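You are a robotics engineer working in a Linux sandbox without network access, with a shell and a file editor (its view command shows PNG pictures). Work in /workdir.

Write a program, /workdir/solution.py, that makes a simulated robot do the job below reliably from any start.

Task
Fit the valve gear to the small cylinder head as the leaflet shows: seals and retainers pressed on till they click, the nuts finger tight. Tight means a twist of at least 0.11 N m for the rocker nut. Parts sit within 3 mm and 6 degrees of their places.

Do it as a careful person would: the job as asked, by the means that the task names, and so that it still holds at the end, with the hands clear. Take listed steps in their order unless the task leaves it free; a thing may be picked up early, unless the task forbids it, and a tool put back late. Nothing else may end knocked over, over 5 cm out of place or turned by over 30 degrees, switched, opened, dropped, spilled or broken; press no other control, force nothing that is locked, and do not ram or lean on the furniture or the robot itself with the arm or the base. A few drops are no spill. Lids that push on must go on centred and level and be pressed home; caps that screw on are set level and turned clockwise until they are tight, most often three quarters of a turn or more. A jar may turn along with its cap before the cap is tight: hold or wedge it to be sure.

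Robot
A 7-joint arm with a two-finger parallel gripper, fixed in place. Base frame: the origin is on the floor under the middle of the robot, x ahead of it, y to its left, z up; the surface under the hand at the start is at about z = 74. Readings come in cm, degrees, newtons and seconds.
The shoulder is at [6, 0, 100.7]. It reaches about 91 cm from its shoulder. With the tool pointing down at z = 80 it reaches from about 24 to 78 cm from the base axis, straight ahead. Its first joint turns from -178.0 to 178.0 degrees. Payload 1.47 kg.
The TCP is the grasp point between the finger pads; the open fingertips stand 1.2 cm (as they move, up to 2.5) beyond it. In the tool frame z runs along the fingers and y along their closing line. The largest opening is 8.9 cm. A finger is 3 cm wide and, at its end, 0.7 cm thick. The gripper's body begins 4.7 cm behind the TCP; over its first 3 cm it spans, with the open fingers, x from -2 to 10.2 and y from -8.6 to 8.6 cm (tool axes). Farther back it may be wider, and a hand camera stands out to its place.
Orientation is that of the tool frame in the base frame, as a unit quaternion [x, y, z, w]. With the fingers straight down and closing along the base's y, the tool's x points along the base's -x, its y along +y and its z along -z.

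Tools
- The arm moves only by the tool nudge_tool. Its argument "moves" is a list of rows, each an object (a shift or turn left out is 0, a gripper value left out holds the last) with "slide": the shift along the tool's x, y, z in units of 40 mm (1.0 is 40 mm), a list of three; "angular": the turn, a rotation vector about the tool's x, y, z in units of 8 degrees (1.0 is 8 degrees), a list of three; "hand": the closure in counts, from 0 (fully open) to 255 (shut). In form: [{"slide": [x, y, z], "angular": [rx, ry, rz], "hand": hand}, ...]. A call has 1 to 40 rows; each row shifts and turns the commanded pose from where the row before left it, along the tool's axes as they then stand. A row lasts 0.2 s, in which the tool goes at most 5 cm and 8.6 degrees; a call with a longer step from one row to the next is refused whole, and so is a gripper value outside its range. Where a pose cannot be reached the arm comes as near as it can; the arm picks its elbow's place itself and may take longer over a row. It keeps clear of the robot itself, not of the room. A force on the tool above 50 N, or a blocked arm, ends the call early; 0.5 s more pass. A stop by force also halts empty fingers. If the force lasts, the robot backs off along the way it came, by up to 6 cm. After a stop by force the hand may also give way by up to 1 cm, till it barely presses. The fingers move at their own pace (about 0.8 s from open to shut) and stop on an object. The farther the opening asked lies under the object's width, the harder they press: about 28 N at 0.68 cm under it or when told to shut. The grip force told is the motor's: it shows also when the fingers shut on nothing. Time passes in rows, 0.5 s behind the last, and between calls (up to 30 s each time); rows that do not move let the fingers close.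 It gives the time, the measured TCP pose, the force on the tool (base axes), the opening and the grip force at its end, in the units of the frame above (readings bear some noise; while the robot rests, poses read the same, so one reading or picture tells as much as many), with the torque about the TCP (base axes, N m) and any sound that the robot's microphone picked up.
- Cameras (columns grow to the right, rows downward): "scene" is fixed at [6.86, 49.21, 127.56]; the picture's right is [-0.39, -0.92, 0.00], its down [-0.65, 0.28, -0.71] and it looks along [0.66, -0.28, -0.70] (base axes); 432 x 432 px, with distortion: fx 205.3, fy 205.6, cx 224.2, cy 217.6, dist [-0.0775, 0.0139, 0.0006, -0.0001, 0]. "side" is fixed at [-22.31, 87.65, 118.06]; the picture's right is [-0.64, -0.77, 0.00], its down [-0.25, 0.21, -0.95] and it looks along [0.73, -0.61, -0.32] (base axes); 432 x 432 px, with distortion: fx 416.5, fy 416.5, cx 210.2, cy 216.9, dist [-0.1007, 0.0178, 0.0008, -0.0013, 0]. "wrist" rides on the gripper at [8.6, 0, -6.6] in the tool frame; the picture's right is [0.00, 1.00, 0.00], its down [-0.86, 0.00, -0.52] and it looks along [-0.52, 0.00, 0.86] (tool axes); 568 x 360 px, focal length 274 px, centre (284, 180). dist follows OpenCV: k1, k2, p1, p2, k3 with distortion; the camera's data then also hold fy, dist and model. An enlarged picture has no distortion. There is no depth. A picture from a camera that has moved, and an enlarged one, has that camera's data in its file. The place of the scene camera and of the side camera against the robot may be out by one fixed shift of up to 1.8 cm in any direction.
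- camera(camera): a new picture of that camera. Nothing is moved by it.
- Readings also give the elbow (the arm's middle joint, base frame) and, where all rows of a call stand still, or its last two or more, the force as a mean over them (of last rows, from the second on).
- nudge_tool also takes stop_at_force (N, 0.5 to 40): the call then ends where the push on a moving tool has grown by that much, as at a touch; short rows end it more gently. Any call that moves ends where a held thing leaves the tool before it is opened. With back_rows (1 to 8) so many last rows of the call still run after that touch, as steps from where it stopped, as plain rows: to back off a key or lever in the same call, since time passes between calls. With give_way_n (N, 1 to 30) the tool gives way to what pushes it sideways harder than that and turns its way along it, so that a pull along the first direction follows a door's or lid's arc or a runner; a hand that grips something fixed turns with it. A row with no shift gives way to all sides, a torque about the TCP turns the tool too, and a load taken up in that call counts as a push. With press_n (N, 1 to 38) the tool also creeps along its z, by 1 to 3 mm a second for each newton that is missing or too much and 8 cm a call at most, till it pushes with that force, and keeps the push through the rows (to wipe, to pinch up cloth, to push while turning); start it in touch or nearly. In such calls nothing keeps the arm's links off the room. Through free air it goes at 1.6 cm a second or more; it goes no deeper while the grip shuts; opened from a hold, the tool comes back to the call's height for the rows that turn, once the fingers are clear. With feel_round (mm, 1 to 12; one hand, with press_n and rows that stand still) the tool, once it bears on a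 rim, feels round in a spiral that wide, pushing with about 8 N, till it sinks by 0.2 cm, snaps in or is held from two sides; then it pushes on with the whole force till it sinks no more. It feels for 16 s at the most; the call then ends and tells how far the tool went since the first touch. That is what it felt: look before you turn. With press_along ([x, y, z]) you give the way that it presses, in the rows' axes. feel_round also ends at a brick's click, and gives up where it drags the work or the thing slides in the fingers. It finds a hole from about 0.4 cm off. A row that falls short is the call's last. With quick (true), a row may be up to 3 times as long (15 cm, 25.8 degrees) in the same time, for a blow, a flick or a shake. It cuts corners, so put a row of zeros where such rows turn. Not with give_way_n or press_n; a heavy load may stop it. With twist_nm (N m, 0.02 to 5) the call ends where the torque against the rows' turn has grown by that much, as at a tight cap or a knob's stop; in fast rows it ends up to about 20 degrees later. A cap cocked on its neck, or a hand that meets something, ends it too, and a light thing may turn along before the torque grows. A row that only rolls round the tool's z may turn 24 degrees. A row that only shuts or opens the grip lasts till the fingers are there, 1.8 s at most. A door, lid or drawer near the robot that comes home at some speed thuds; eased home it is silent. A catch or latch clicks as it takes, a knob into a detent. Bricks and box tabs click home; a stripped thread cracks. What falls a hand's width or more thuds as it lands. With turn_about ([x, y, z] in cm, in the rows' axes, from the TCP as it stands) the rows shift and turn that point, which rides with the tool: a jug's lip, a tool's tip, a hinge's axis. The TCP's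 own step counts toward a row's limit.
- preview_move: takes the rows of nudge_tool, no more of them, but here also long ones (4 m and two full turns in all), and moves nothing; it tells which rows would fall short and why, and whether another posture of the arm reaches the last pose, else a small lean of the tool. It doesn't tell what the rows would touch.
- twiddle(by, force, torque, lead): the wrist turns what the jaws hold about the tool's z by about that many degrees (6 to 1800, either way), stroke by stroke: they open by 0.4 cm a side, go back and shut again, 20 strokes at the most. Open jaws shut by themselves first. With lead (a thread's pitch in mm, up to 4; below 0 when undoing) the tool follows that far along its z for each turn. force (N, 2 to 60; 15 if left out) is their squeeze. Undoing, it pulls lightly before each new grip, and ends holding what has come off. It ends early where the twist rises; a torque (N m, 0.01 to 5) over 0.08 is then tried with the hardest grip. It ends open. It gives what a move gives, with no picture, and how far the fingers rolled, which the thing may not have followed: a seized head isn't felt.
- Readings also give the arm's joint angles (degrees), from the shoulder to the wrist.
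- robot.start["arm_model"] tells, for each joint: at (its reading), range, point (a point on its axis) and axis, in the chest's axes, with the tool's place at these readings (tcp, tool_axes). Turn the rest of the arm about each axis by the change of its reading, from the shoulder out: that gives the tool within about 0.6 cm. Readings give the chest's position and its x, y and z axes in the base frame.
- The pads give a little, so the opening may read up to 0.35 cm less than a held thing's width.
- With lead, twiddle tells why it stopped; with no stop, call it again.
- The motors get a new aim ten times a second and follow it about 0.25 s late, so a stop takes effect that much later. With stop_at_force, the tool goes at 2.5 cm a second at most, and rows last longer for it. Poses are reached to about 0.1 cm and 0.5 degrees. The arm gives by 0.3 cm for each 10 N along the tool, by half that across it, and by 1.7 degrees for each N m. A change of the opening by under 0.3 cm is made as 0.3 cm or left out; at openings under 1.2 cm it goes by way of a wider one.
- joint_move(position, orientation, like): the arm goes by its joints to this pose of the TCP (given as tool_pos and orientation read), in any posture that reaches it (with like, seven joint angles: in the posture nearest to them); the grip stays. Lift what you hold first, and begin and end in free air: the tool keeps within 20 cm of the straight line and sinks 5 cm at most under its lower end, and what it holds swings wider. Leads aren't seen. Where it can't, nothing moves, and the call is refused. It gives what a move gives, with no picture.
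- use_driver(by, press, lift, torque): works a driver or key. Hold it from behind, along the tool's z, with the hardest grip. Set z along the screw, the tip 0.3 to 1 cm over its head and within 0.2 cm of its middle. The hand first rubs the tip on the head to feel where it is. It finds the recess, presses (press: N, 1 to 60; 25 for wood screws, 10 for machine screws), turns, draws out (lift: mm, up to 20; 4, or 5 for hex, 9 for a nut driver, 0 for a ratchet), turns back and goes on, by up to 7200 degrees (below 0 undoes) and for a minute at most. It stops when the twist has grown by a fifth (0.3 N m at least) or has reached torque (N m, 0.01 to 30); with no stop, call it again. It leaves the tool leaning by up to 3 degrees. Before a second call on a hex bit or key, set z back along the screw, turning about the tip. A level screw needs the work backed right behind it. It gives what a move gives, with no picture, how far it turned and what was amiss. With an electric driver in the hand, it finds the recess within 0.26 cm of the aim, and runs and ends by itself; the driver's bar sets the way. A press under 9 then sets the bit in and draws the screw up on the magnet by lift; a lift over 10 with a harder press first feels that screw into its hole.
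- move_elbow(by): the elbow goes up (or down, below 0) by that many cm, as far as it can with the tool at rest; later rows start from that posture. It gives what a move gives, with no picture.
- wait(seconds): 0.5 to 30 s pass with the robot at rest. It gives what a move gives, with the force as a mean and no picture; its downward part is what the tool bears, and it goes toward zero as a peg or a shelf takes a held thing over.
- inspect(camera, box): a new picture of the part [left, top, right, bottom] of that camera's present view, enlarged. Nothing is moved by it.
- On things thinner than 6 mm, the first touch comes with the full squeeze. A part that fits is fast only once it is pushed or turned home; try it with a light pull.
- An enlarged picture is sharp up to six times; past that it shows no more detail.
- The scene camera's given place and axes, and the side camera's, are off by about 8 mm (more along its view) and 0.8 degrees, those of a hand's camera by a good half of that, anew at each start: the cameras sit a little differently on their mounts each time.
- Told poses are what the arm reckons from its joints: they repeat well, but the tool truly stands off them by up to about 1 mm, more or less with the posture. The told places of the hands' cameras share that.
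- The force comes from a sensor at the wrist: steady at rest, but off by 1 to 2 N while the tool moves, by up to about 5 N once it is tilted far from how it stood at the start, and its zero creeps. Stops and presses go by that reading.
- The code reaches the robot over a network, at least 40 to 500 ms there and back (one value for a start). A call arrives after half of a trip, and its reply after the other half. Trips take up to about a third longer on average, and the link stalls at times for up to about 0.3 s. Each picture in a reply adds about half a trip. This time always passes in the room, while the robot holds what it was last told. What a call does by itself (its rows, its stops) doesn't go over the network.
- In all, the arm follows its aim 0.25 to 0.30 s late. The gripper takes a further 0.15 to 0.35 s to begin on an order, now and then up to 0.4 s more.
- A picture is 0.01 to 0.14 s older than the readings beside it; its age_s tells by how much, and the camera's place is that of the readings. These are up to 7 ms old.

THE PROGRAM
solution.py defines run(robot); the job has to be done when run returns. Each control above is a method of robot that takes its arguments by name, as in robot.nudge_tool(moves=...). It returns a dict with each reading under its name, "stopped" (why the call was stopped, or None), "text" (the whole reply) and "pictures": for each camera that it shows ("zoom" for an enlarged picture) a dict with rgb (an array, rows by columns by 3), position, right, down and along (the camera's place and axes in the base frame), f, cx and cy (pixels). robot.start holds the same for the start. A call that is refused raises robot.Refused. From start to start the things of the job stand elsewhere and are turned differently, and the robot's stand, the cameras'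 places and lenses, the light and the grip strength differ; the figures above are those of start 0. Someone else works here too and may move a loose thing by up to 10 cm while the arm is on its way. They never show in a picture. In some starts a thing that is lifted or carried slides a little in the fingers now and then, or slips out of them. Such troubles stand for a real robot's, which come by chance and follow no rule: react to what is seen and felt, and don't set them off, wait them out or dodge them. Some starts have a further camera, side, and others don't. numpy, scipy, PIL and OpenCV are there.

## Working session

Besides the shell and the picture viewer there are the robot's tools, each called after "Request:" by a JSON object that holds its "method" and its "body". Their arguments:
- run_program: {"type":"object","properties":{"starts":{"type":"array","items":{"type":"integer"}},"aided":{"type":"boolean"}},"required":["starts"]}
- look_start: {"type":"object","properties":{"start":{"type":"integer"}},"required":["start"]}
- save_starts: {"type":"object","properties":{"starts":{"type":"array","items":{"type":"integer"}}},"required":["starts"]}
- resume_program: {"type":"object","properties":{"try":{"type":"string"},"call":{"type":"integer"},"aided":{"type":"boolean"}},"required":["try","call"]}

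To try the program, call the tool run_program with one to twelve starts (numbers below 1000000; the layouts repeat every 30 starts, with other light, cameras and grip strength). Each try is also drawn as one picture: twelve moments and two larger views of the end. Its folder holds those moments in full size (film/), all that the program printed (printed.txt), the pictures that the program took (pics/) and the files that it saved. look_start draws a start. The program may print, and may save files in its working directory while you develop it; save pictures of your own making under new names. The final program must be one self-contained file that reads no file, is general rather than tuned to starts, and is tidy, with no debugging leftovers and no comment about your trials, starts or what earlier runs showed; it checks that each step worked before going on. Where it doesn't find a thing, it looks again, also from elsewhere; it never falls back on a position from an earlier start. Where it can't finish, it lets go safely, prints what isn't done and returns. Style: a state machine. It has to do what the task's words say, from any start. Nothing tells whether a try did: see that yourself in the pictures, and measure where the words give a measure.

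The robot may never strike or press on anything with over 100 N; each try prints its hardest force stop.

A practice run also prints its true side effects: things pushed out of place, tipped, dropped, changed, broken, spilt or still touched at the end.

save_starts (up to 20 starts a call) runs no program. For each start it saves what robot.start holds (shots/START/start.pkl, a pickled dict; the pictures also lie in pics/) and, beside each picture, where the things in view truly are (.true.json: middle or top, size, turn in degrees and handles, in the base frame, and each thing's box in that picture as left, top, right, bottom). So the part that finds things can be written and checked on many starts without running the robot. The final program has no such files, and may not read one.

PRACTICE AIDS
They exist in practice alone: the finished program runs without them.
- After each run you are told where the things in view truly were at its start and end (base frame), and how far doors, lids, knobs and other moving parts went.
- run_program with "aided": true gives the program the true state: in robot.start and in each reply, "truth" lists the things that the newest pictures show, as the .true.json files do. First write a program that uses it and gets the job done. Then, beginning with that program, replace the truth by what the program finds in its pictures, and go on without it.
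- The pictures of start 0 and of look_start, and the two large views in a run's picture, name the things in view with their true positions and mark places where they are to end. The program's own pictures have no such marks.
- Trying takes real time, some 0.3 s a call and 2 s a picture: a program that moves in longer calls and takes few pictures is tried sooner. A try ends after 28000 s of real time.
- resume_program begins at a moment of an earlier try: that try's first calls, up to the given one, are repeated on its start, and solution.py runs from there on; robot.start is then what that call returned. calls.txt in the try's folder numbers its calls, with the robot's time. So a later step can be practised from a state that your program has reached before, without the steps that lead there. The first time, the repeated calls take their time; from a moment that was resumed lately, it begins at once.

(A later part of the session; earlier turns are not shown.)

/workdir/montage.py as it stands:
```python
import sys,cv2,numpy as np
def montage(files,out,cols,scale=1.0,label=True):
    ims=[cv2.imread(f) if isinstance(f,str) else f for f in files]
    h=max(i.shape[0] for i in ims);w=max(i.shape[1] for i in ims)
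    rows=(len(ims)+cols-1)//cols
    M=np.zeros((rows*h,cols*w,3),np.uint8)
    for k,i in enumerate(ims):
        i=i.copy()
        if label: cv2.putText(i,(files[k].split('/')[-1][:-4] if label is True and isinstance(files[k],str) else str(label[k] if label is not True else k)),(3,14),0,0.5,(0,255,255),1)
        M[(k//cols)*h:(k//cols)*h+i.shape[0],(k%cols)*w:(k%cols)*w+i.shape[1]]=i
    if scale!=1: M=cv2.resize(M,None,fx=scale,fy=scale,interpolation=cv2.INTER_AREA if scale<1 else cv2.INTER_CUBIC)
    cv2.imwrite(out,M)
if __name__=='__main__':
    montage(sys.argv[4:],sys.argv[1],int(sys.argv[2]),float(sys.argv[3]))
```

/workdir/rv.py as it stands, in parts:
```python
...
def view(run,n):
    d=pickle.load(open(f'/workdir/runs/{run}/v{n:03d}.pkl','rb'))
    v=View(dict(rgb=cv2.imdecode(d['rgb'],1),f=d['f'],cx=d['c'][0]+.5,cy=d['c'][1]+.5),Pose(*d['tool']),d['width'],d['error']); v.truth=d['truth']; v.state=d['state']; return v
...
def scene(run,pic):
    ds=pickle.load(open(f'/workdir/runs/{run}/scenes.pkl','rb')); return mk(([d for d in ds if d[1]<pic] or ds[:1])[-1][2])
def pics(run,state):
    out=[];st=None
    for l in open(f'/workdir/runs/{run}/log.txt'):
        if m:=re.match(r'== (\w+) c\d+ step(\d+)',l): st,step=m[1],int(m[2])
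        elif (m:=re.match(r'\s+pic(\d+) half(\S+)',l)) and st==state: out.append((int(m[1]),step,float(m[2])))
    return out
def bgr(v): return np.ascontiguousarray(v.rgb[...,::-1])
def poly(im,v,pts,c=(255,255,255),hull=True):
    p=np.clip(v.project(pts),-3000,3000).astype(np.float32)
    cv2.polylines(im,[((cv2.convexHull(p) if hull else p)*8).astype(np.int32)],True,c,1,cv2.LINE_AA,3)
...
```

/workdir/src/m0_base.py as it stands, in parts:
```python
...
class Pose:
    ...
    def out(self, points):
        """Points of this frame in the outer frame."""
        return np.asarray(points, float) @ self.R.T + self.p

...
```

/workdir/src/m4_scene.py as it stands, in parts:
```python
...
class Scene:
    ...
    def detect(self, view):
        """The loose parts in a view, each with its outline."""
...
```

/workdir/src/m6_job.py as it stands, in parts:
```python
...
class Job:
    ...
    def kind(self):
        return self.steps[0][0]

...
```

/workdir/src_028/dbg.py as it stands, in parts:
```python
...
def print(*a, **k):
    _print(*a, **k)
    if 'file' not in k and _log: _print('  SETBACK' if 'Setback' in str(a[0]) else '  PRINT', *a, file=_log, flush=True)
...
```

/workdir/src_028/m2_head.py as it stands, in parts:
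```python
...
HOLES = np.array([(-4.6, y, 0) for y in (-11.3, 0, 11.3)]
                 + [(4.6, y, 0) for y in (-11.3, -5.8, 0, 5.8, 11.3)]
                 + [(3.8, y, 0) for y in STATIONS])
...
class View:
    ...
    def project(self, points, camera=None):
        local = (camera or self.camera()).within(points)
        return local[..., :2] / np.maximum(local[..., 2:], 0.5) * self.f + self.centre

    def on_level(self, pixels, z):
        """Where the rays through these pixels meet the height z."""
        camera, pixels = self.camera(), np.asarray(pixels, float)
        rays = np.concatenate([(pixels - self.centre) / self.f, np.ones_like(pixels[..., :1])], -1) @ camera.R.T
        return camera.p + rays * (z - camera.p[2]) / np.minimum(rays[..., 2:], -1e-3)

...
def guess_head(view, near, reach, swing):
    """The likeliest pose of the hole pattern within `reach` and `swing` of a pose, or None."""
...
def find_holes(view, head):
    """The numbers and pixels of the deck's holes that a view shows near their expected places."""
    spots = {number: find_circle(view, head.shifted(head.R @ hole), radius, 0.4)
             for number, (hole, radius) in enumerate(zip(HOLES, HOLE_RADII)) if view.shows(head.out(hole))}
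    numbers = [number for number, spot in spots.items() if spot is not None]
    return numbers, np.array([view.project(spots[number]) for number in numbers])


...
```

```bash
cd /workdir; export OMP_NUM_THREADS=1 OPENBLAS_NUM_THREADS=1; python3 - <<'E'
from rv import *
ims=[]
r='029_start142'
ps=[p for p in pics(r,'examine') if p[1]==11]+[p for p in pics(r,'set_down') if p[1]==11]
print(ps)
for n,_,_ in sorted(ps)[1:5]: ims.append(bgr(view(r,n)))
v=view(r,sorted(ps)[3][0]); print([t for t in v.truth if 'retainer' in t['name']])
for r in ('029_start125','029_start131'):
    ims.append(bgr(view(r,pics(r,'pick')[-1][0]))); ims.append(bgr(view(r,pics(r,'examine')[-1][0])))
montage(ims,'v/a.png',4,.85,False)
E
grep -n "HOOK" runs/029_start126/log.txt; tail -62 runs/029_start126/log.txt | grep -v "    pic" | cut -c1-250
```

```text
[(70, 11, 7.0), (82, 11, 7.0), (84, 11, 7.0), (103, 11, 7.0), (116, 11, 7.0), (135, 11, 7.0), (83, 11, 6.0)]
[{'name': 'spring retainer', 'centre': [26.6, 40.3, 75.3], 'size': [2.7, 2.7, 1.0], 'yaw': 62.0, 'tilt': 90, 'foot_top_z': [73.4, 77.2]}, {'name': 'spring retainer', 'centre': [38.6, 42.6, 85.1], 'size': [2.7, 2.7, 1.0], 'yaw': -105.0, 'tilt': 0, 'foot_top_z': [84.7, 85.6]}, {'name': 'spring retainer', 'centre': [42.7, 38.5, 85.1], 'size': [2.7, 2.7, 1.0], 'yaw': -105.0, 'tilt': 0, 'foot_top_z': [84.7, 85.6]}]
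69:HOOKS {11, 14} {8, 16}
381:HOOK take_off
543:HOOK drop over post
730:HOOK drop over post
963:HOOK take_off
    c805 t1104.6 joint p[-9.55  0.03 38.96] w2.91 F[-0.1, 0.3, 0.2] {'dq': 1}
    c808 t1107.5 joint p[ 3.15 -7.96 20.37] w2.91 F[-0.5, 0.4, 0.4] {'dq': 2}
    c811 t1110.7 joint p[ 3.17  7.87 20.43] w2.91 F[-0.3, 0.6, 0.5] {'dq': 0}
    fit_head (array([44.7 , 39.01, 80.55]), 29.78, 'shift', array([ 0.02, -0.  ,  0.03]), [6, 9, 10, 9, 8, 10, 8]) 
    scene -26.6 (np.float64(-64.5), np.float64(63.099999999999994)) ['tray/up at[ -0.1 -31.7   0.1] yaw46 mf0.12 tr0', 'tray/up at[-17.99  22.74  -0.06] yaw51 mf0.77 tr0'] leaflet/up at[12.51  7.58  0.25] yaw27 mf0.24 tr0 [0, 0, 3, 0, 0, 5]
== choose c813 step16 visits14
== examine c813 step16 visits15
    part nut/up at[-0.32 18.52 -0.01] yaw28 mf0.25 tr0
    c814 t1117.1 joint p[-5.3  15.39 15.42] w2.91 F[-0.3, 0.3, 0.6] {'dq': 7}
    sees nut/up at[-0.18 18.35  0.  ] yaw29 mf0.02 tr0
    plan tilt0 yaw57 r62 w1.6 up op2.9 held[0. 0. 3.] None
== pick c816 step16 visits16
    c817 t1119.3 nudge{'hand': 2.9} p[-5.3  15.38 15.41] w2.91 F[-0.2, 0.3, 0.5] 
    c818 t1121.3 joint p[-0.17 18.34  5.41] w2.91 F[-0.6, 0.6, 0.1] {'dq': 0}
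    find_top nut shift(tool)[ 0.02 -0.    0.  ] strength 3.44
    c821 t1123.4 nudge p[-0.18 18.33  5.45] w2.91 F[-0.3, 0.4, 0.4] 
    c822 t1127.6 nudge{'stop_at_force': 6.0} p[-0.14 18.37 -3.57] w2.91 F[-0.3, 0.5, 0.5] 
    c823 t1128.8 nudge{'hand': 0.0} p[-0.15 18.37 -3.57] w1.59 F[-0.3, 0.5, 0.5] 
    c824 t1130.1 nudge p[-0.22 18.34  5.39] w1.59 F[-0.5, 0.0, -0.2] 
== bring c824 step16 visits17
    c825 t1131.2 joint p[-0.17 18.29 14.5 ] w1.59 F[-0.5, 0.3, -0.5] {'dq': 1}
    c826 t1134.0 joint p[ 1.19 -8.67 14.49] w1.59 F[-0.3, 0.1, 0.1] {'dq': 0}
    c827 t1135.0 joint p[ 1.2  -8.65 13.78] w1.59 F[-0.5, 0.3, 0.1] {'dq': 0}
    c828 t1136.6 nudge{'stop_at_force': 6.0} p[ 1.22 -8.66 11.73] w1.59 F[-0.5, 0.2, 0.3] 
    fit_head (array([44.72, 39.01, 80.56]), 29.79, 'shift', array([ 0.02, -0.02,  0.01]), [9]) 
    find_top nut shift(tool)[0. 0. 0.] strength 3.39
== thread c832 step16 visits18
    c833 t1139.9 nudge p[ 1.21 -8.64 11.4 ] w1.59 F[-0.4, 0.0, 0.1] 
    c834 t1141.5 nudge{'stop_at_force': 6.0} p[ 1.24 -8.68 10.58] w1.59 F[-0.1, 0.2, 0.5] {'stop': 'stopped in row 4: the force on the tool changed by as much as was asked; the commanded pose now lies on the ro'}
== tighten c834 step16 visits19
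    c835 t1190.4 twidd{'by': 720, 'force': 15, 'torque': 0.2, 'lead': 1.25} p[ 1.28 -8.68 10.26] w2.52 F[-0.2, 0.2, 0.1] {'fingers rolled': 720.0}
    c836 t1241.8 twidd{'by': 720, 'force': 15, 'torque': 0.2, 'lead': 1.25} p[ 1.29 -8.69 10.08] w2.52 F[0.1, 0.3, 0.5] {'fingers rolled': 720.0}
    c837 t1291.9 twidd{'by': 720, 'force': 15, 'torque': 0.2, 'lead': 1.25} p[ 1.22 -8.68  9.8 ] w2.52 F[0.1, 0.4, 0.4] {'fingers rolled': 720.0}
    c838 t1304.0 twidd{'by': 720, 'force': 15, 'torque': 0.2, 'lead': 1.25} p[ 1.22 -8.69  9.79] w2.52 F[0.0, -0.2, 0.4] {'fingers rolled': 1.0, 'stop': 'the twist at the wrist rose to the torque asked for'}
== feel_seat c838 step16 visits20
    c839 t1305.8 nudge p[ 1.21 -8.75 12.86] w2.52 F[-0.1, 0.0, 0.5] 
    c841 t1308.1 nudge p[ 1.19 -8.73 12.86] w2.52 F[-0.2, 0.1, 0.0] 
    c842 t1309.3 nudge{'hand': 1.2} p[ 1.19 -8.76 12.98] w1.23 F[0.1, -0.1, 0.1] 
    c843 t1312.8 nudge{'stop_at_force': 6.0} p[ 1.22 -8.76 11.36] w1.23 F[-0.4, -0.4, 1.4] {'stop': 'stopped in row 14: the force on the tool changed by as much as was asked; the commanded pose now lies on the r'}
    c844 t1313.7 nudge p[ 1.19 -8.76 13.81] w1.23 F[-0.1, 0.2, 0.5] 
    c845 t1314.9 nudge{'hand': 2.9} p[ 1.2  -8.74 13.84] w2.91 F[0.0, 0.4, 0.0] 
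    c846 t1315.7 nudge p[ 1.18 -8.74 14.79] w2.91 F[0.3, 0.3, 0.4] 
HOOK take_off
== take_off c847 step16 visits21
    c848 t1319.4 nudge{'stop_at_force': 6.0} p[ 1.23 -8.72  9.88] w2.91 F[0.0, 0.3, 0.6] 
    c849 t1385.0 twidd{'by': -1080, 'force': 15, 'lead': -1.25} p[ 1.23 -8.71 10.31] w2.73 F[-0.1, 0.2, 0.5] {'fingers rolled': -920.0}
    c850 t1458.2 twidd{'by': -1080, 'force': 15, 'lead': -1.25} p[ 1.2  -8.75 10.75] w2.52 F[-0.2, 0.5, 0.7] {'fingers rolled': -900.0}
    c851 t1459.5 nudge{'hand': 0.0} p[ 1.2  -8.75 10.75] w1.59 F[-0.2, 0.4, 0.8] 
    c852 t1460.9 nudge{'stop_at_force': 7} p[ 1.2  -8.75 10.75] w1.59 F[-0.6, 0.2, 0.7] {'stop': 'stopped in row 5: the force on the tool changed by as much as was asked; the commanded pose now lies on the ro'}
    c853 t1462.2 nudge{'hand': 2.9} p[ 1.2  -8.75 10.76] w2.91 F[-0.3, 0.4, 0.7] 
    c854 t1463.2 nudge p[ 1.15 -8.74 14.83] w2.91 F[0.2, 0.3, 0.5] 
  PRINT Stopped, as a nut is stuck on its post. Not done: nut 1, nut 2, nut 3, nut 4.
END 4
```

View /workdir/v/a.png

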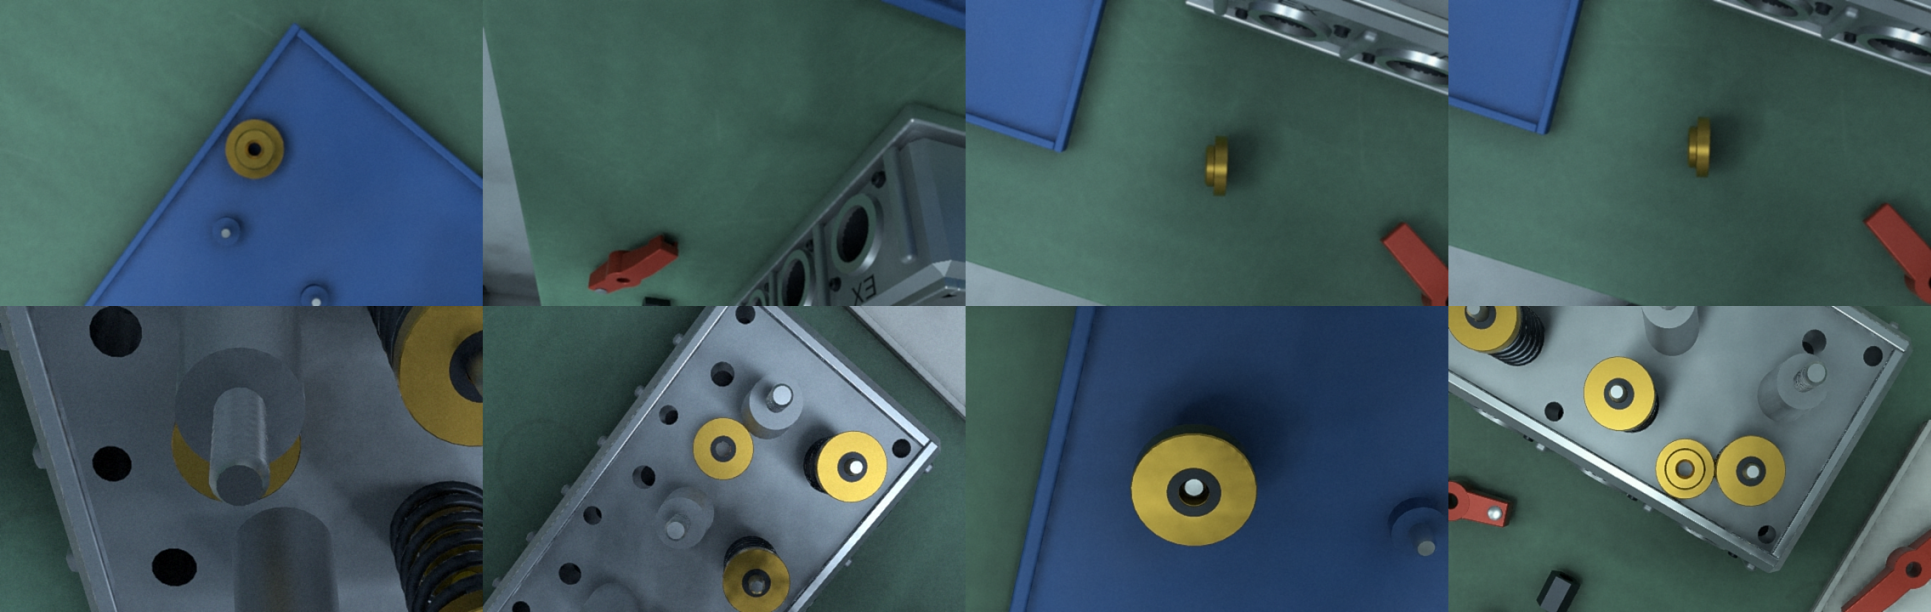

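```bash
cd /workdir; grep -h "'by': -1080" runs/029_*/log.txt | sed "s/twidd{[^}]*}//" | cut -c1-220; echo; grep -n "head is not" -B22 -A14 runs/029_start126/log.txt | grep -v "    pic" | cut -c1-260; echo; grep -n "no way to the next" -B10 -A4 runs/029_start134/log.txt | cut -c1-260
```

```text
    c849 t1385.0  p[ 1.23 -8.71 10.31] w2.73 F[-0.1, 0.2, 0.5] {'fingers rolled': -920.0}
    c850 t1458.2  p[ 1.2  -8.75 10.75] w2.52 F[-0.2, 0.5, 0.7] {'fingers rolled': -900.0}
    c778 t1411.8  p[ 1.16 -2.96 11.14] w1.83 F[0.6, 0.9, -1.0] {'fingers rolled': -332.0, 'stop': 'it has come off its thread and is still held'}
    c873 t1932.5  p[ 1.15  2.89 10.13] w2.73 F[0.6, 0.9, -0.5] {'fingers rolled': -890.0}
    c874 t2008.0  p[ 1.1   2.91 10.42] w2.52 F[0.3, 0.8, -0.6] {'fingers rolled': -900.0}
    c875 t2052.5  p[ 1.13  2.91 11.04] w1.59 F[0.4, 0.7, -0.9] {'fingers rolled': -540.0, 'stop': 'it has come off its thread and is still held'}
    c867 t1787.2  p[ 1.13 -2.86 10.88] w2.55 F[0.2, -0.8, -0.1] {'fingers rolled': -871.0}
    c962 t2331.0  p[ 1.19  2.9  10.17] w2.83 F[-0.3, -0.4, 0.4] {'fingers rolled': -910.0}
    c963 t2404.0  p[ 1.16  2.84 10.53] w2.52 F[0.0, -0.6, 0.1] {'fingers rolled': -900.0}
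    c964 t2435.6  p[ 1.12  2.8  11.18] w1.61 F[-0.1, -0.5, -0.3] {'fingers rolled': -360.0, 'stop': 'it has come off its thread and is still held'}
    c824 t1574.5  p[ 1.16 -2.9  10.13] w2.76 F[-0.5, 0.1, 0.1] {'fingers rolled': -900.0}
    c825 t1646.5  p[ 1.21 -2.93 10.46] w2.72 F[-0.5, 0.1, -0.2] {'fingers rolled': -900.0}
    c826 t1689.6  p[ 1.08 -2.95 11.01] w1.6 F[-0.5, 0.1, -0.6] {'fingers rolled': -540.0, 'stop': 'it has come off its thread and is still held'}
    c768 t1517.4  p[ 1.19 -8.66 10.21] w2.85 F[-0.3, -0.6, 0.3] {'fingers rolled': -911.0}
    c769 t1589.9  p[ 1.19 -8.67 10.51] w2.51 F[-0.2, -0.7, 0.1] {'fingers rolled': -880.0}
    c770 t1633.8  p[ 1.16 -8.67 11.21] w1.6 F[0.0, -0.7, 0.1] {'fingers rolled': -540.0, 'stop': 'it has come off its thread and is still held'}
    c919 t1998.5  p[ 1.19  2.88 10.13] w2.71 F[0.1, 0.5, -0.3] {'fingers rolled': -901.0}
    c920 t2071.4  p[ 1.19  2.84 10.46] w2.52 F[0.0, 0.6, -0.1] {'fingers rolled': -900.0}
    c921 t2102.1  p[ 1.29  2.82 11.23] w1.6 F[0.1, 0.3, -0.7] {'fingers rolled': -360.0, 'stop': 'it has come off its thread and is still held'}
    c700 t1243.2  p[ 1.26 -8.71 10.19] w2.84 F[-0.5, -0.1, -0.7] {'fingers rolled': -900.0}
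    c701 t1317.4  p[ 1.16 -8.75 10.45] w2.52 F[-0.5, -0.1, -0.9] {'fingers rolled': -900.0}
    c702 t1361.4  p[ 1.19 -8.76 11.1 ] w1.58 F[-0.6, 0.1, -1.0] {'fingers rolled': -540.0, 'stop': 'it has come off its thread and is still held'}
    c728 t1544.8  p[ 1.21 -8.74 10.03] w2.85 F[-0.6, -0.4, 0.1] {'fingers rolled': -861.0}
    c729 t1619.8  p[ 1.19 -8.7  10.37] w2.54 F[-0.8, -0.3, 0.0] {'fingers rolled': -900.0}
    c730 t1664.3  p[ 1.17 -8.69 11.01] w1.6 F[-0.9, -0.5, -0.1] {'fingers rolled': -540.0, 'stop': 'it has come off its thread and is still held'}
    c787 t1438.3  p[ 1.21 -8.71 10.17] w2.83 F[-0.4, 0.5, -0.1] {'fingers rolled': -871.0}
    c788 t1512.5  p[ 1.19 -8.7  10.45] w2.53 F[-0.4, 0.4, -0.2] {'fingers rolled': -890.0}
    c789 t1556.9  p[ 1.12 -8.69 11.17] w1.61 F[-0.6, 0.4, -0.5] {'fingers rolled': -540.0, 'stop': 'it has come off its thread and is still held'}

835-== examine c713 step16 visits4
836-    part nut/up at[ 9.  18.7  0. ] yaw-28 mfinf tr0
837-    c714 t1012.7 joint p[ 3.32 16.96 15.45] w3.15 F[-0.1, 0.1, 0.2] {'dq': 0}
839-    sees spring/side at[8.05 8.88 0.03] yaw-54 mf0.85 tr0; spring/side at[11.15  8.94  0.  ] yaw30 mf0.21 tr0; nut/up at[ 8.78 19.08  0.  ] yaw-25 mf0.02 tr0
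840-    plan tilt0 yaw3 r62 w1.6 up op2.9 held[0. 0. 3.] None
841-== pick c716 step16 visits5
842-    c717 t1016.0 nudge{'hand': 2.9} p[ 3.33 16.99 15.43] w2.85 F[-0.1, 0.3, 0.3] 
843-    c718 t1017.5 joint p[ 8.73 19.14  5.46] w2.85 F[0.1, -0.4, 0.6] {'dq': 0}
845-    find_top nut shift(tool)[ 0.05 -0.03  0.  ] strength 4.42
846-    c721 t1019.6 nudge p[ 8.82 19.1   5.43] w2.85 F[-0.1, 0.2, 0.2] 
847-    c722 t1023.9 nudge{'stop_at_force': 6.0} p[ 8.79 19.13 -3.59] w2.85 F[0.0, 0.4, 0.6] 
848-    c723 t1025.3 nudge{'hand': 0.0} p[ 8.79 19.13 -3.56] w1.59 F[0.0, 0.3, 0.9] 
849-    c724 t1026.5 nudge p[ 8.75 19.13  5.41] w1.59 F[-0.6, 0.9, 0.1] 
850-== bring c724 step16 visits6
851-    c725 t1027.6 joint p[ 8.77 19.08 14.51] w1.59 F[-0.6, 0.0, 0.4] {'dq': 1}
852-    c726 t1029.2 joint p[ 1.18 -8.75 14.52] w1.59 F[-0.2, 0.3, 0.2] {'dq': 1}
853-    c727 t1030.0 joint p[ 1.22 -8.72 13.79] w1.59 F[0.1, 0.4, 0.1] {'dq': 1}
854-    c728 t1031.4 nudge{'stop_at_force': 6.0} p[ 1.22 -8.68 11.8 ] w1.59 F[0.1, 0.0, 0.4] 
856-    fit_head None 
857:  SETBACK Setback: the head is not where it was.
858-== recover c730 step16 visits7
859-    c732 t1036.7 nudge{'stop_at_force': 15} p[ 1.17 -8.7  15.81] w1.59 F[-0.1, 0.3, 0.2] 
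860-== put_back c733 step16 visits8
861-== set_down c733 step16 visits9
862-    c734 t1039.2 joint p[ 8.91 18.61  5.24] w1.59 F[-0.3, -0.8, -1.5] {'dq': 1}
864-    sees 
865-    c737 t1044.7 nudge{'stop_at_force': 6.0} p[ 8.96 18.69 -3.5 ] w1.59 F[-0.4, 0.4, 0.2] 
866-    c738 t1046.1 nudge{'hand': 2.9} p[ 8.96 18.69 -3.5 ] w2.91 F[-0.3, 0.5, 0.5] 
867-    c739 t1047.3 nudge p[ 8.96 18.64  5.47] w2.91 F[-0.1, 0.0, 0.1] 
868-== examine c739 step16 visits10
869-    part nut/up at[ 9.  18.7  0. ] yaw-28 mfinf tr0
870-== survey c739 step16 visits11
871-    c740 t1050.1 joint p[-10.61 -29.97  39.54] w2.91 F[0.0, 0.5, 0.4] {'dq': 1}

164-    c146 t269.3 joint p[ 8.35 21.77  5.54] w2.89 F[-1.2, 0.0, 0.7] {'dq': 2}
165-    c147 t270.4 nudge p[ 8.35 21.78  5.54] w2.89 F[-1.2, -0.1, 0.8] 
166-    c148 t275.0 nudge{'stop_at_force': 6.0} p[ 8.31 21.79 -3.49] w2.89 F[-0.9, 0.0, 0.3] 
167-    c149 t276.7 nudge{'hand': 0.0} p[ 8.31 21.8  -3.47] w1.51 F[-0.9, 0.0, 0.3] 
168-    c150 t278.4 nudge p[ 8.33 21.82  5.55] w1.51 F[-0.9, 0.1, 0.5] 
169-== set_down c150 step3 visits3
170-    REFUSED joint_move it found no way there; nothing moved [128.  27. -20. 114. -81.  37. 127.] from [ 73.9  61.5  -2.   41.3 -20.1  98.  -46.4]
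171-    c151 t280.9 joint p[ 8.25 29.06  7.4 ] w1.51 F[-1.3, 0.6, -0.2] {'dq': 0}
172-    c152 t282.9 joint p[ 5.01 38.01  9.16] w1.51 F[-1.2, 0.7, -0.6] {'dq': 0}
173-    REFUSED joint_move it found no way there; nothing moved [115.  36. -15.  96. -66.  52.  83.] from [100.5  44.4 -10.2  77.3 -50.7  67.5  40.2]
174:  SETBACK Setback: there is no way to the next place.
175-== recover c152 step3 visits4
176-    c154 t288.8 nudge{'stop_at_force': 15} p[ 4.93 37.98 15.84] w1.51 F[-1.0, 0.9, -0.5] 
177-== put_back c155 step3 visits5
178-== set_down c155 step3 visits6
```

```bash
cd /workdir; python3 - <<'E'
import re,glob
for d in sorted(glob.glob('runs/029_*')):
    L=open(d+'/log.txt').read().split('\n'); out=[]
    for i,l in enumerate(L):
        if l.startswith('HOOK '):
            seq=[]; step=None
            for m in L[i+1:]:
                if m.startswith('== '):
                    s=m.split(); step=step or s[3]
                    if s[3]!=step or len(seq)>5: break
                    seq.append(s[1])
            out.append(f"{l[5:9]} {step}:{'>'.join(seq)}")
    print(d[-3:],' | '.join(out))
E
```

```text
125 drop step3:recover>feel_seat>tick_off | drop step8:recover>feel_seat>take_off>recover>put_back>set_down | take step10:take_off>tick_off
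126 take step8:take_off>tick_off | drop step11:recover>feel_seat>tick_off | drop step14:recover>feel_seat>tick_off | take step16:take_off
131 take step3:take_off>tick_off | drop step8:recover>feel_seat>take_off>recover>put_back>set_down
132 drop step3:recover>feel_seat>tick_off | take step11:take_off>tick_off | drop step17:recover>feel_seat>take_off>put_back>set_down>examine | take step18:take_off>put_back>set_down>examine>pick>bring
134 take step1:take_off>tick_off | drop step11:recover>feel_seat>recover>survey>search_deck>choose | drop step17:recover>feel_seat>take_off>put_back>set_down>examine | take step18:take_off>put_back>set_down>examine>pick>bring
135 take step4:take_off>put_back>set_down>examine>pick>bring | drop step8:recover>feel_seat>tick_off | drop step15:recover>feel_seat>tick_off | take step17:take_off>put_back>set_down>examine>pick>bring
137 drop step0:recover>feel_seat>take_off>put_back>set_down>examine | drop step4:recover>feel_seat>tick_off | take step5:take_off>put_back>set_down>examine>pick>bring | take step16:take_off>put_back>set_down>examine>pick>bring
138 drop step2:recover>feel_seat>take_off>put_back>set_down>examine | drop step3:recover>feel_seat>take_off>put_back>set_down>examine | take step18:take_off>put_back>set_down>examine>pick>bring
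139 drop step3:recover>feel_seat>tick_off | take step9:take_off>tick_off | drop step14:recover>feel_seat>tick_off | take step16:take_off>put_back>set_down>examine>pick>bring
141 take step0:take_off>tick_off | drop step3:recover>feel_seat>take_off>put_back>set_down>examine | drop step6:recover>feel_seat>tick_off | take step16:take_off>put_back>set_down>examine>pick>bring
142 drop step2:recover>feel_seat>take_off>put_back>set_down>examine | take step3:take_off>tick_off | drop step4:recover>feel_seat>tick_off
144 drop step4:recover>feel_seat>tick_off | drop step5:recover>feel_seat>tick_off | take step10:take_off>tick_off | take step16:take_off>put_back>set_down>examine>pick>bring
```

```bash
cd /workdir; export OMP_NUM_THREADS=1 OPENBLAS_NUM_THREADS=1; python3 - <<'E'
from rv import *
r='029_start126'
n=[p for p in pics(r,'bring') if p[1]==16][0][0]; print(n)
S=scene(r,n); v=view(r,n); im=bgr(v)
nums,px=find_holes(v,S.head); print(nums)
for h in HOLES: cv2.circle(im,tuple(v.project(S.head.out(h)).astype(int).tolist()),7,(0,0,255))
for p in px: cv2.circle(im,tuple(p.astype(int).tolist()),3,(0,255,255))
print((v.on_level(px,S.head.p[2])-S.head.out(HOLES[nums])).round(2), guess_head(v,S.head,3.,3.))
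v2=view(r,n-2); im2=bgr(v2)
for p,o in S.detect(v2): poly(im2,v2,p.hull); print(p.kind.name,p.misfit)
if S.leaflet: poly(im2,v2,S.leaflet.hull,(0,0,255))
montage([im,im2],'v/a.png',2,1.6,False)
E
grep -h "fit_head" runs/026_*/log.txt runs/029_*/log.txt | grep -o "None\|\[[0-9]*\]) *$" | sort | uniq -c
```

```text
114
[]
      2 None
    115 [10]) 
     65 [11]) 
     11 [12]) 
      1 [4]) 
      5 [6]) 
     33 [7]) 
    118 [8]) 
    138 [9]) Traceback (most recent call last):
  File "<stdin>", line 8, in <module>
  File "<string>", line 302, in on_level
ValueError: operands could not be broadcast together with shapes (0,) (2,) 
```

View /workdir/v/a.png

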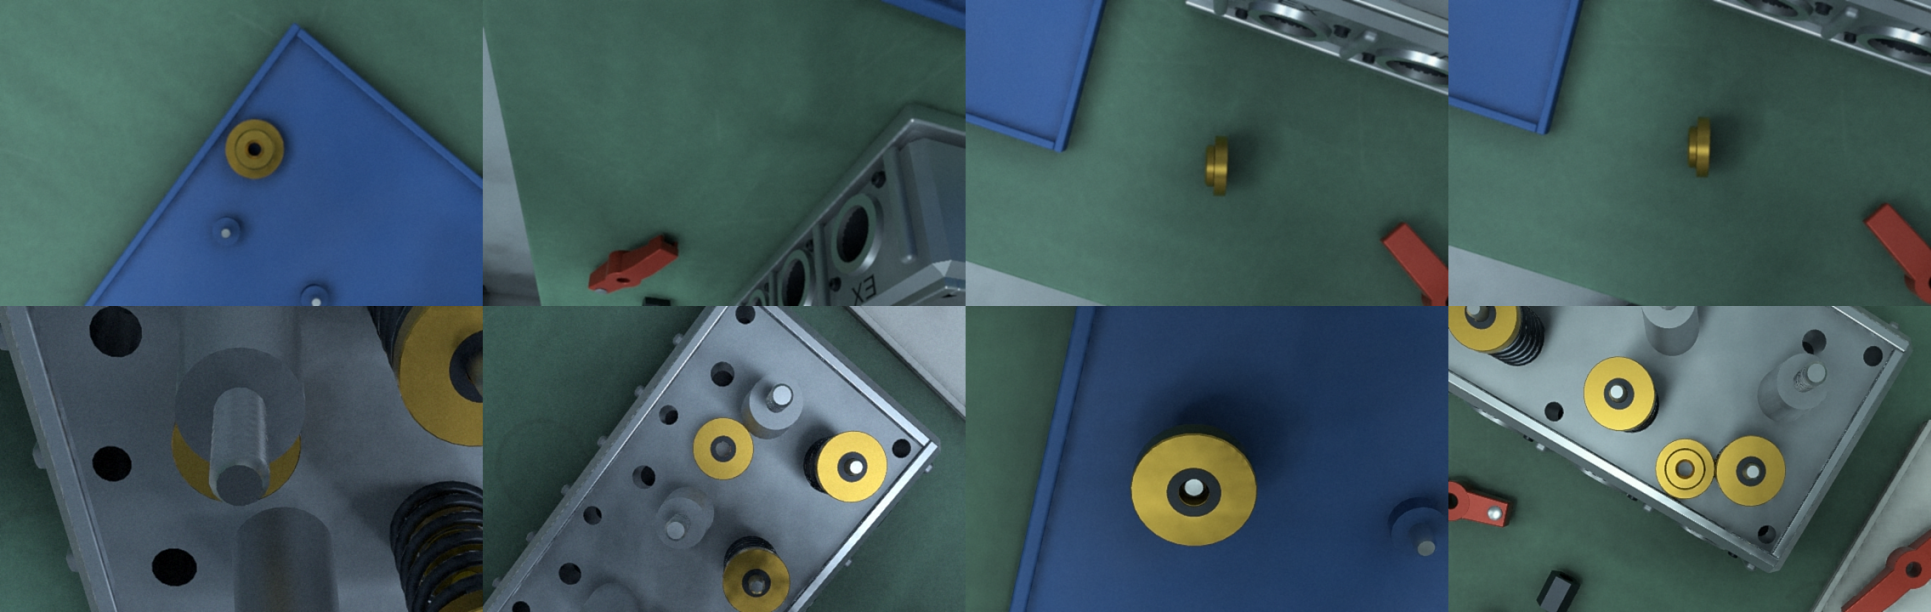

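```bash
cd /workdir; export OMP_NUM_THREADS=1 OPENBLAS_NUM_THREADS=1; python3 - <<'E'
from rv import *
r='029_start126'
n=114
S=scene(r,n); v=view(r,n); im=bgr(v)
for h in HOLES: cv2.circle(im,tuple(v.project(S.head.out(h)).astype(int).tolist()),7,(0,0,255))
v2=view(r,n-2); im2=bgr(v2)
for p,o in S.detect(v2): poly(im2,v2,p.hull); print(p.kind.name,p.misfit)
if S.leaflet: poly(im2,v2,S.leaflet.hull,(0,0,255))
montage([im,im2],'v/a.png',2,1.4,False)
E
grep -n "fit_head" runs/029_start126/log.txt | tail -6; grep -l "fit_head None" runs/026_*/log.txt runs/029_*/log.txt
```

```text
spring 0.8247773849898709
spring 0.21447650382162958
nut 0.01604300616591342
791:    fit_head (array([42.36, 35.37, 80.52]), 45.08, 'shift', array([-0.01, -0.  , -0.01]), [9]) 
856:    fit_head None 
885:    fit_head None 
892:    fit_head (array([44.68, 39.01, 80.52]), 29.79, 'shift', array([-0.05,  0.08, -0.03]), [8]) 
920:    fit_head (array([44.7 , 39.01, 80.55]), 29.78, 'shift', array([ 0.02, -0.  ,  0.03]), [6, 9, 10, 9, 8, 10, 8]) 
944:    fit_head (array([44.72, 39.01, 80.56]), 29.79, 'shift', array([ 0.02, -0.02,  0.01]), [9]) 
runs/029_start126/log.txt
```

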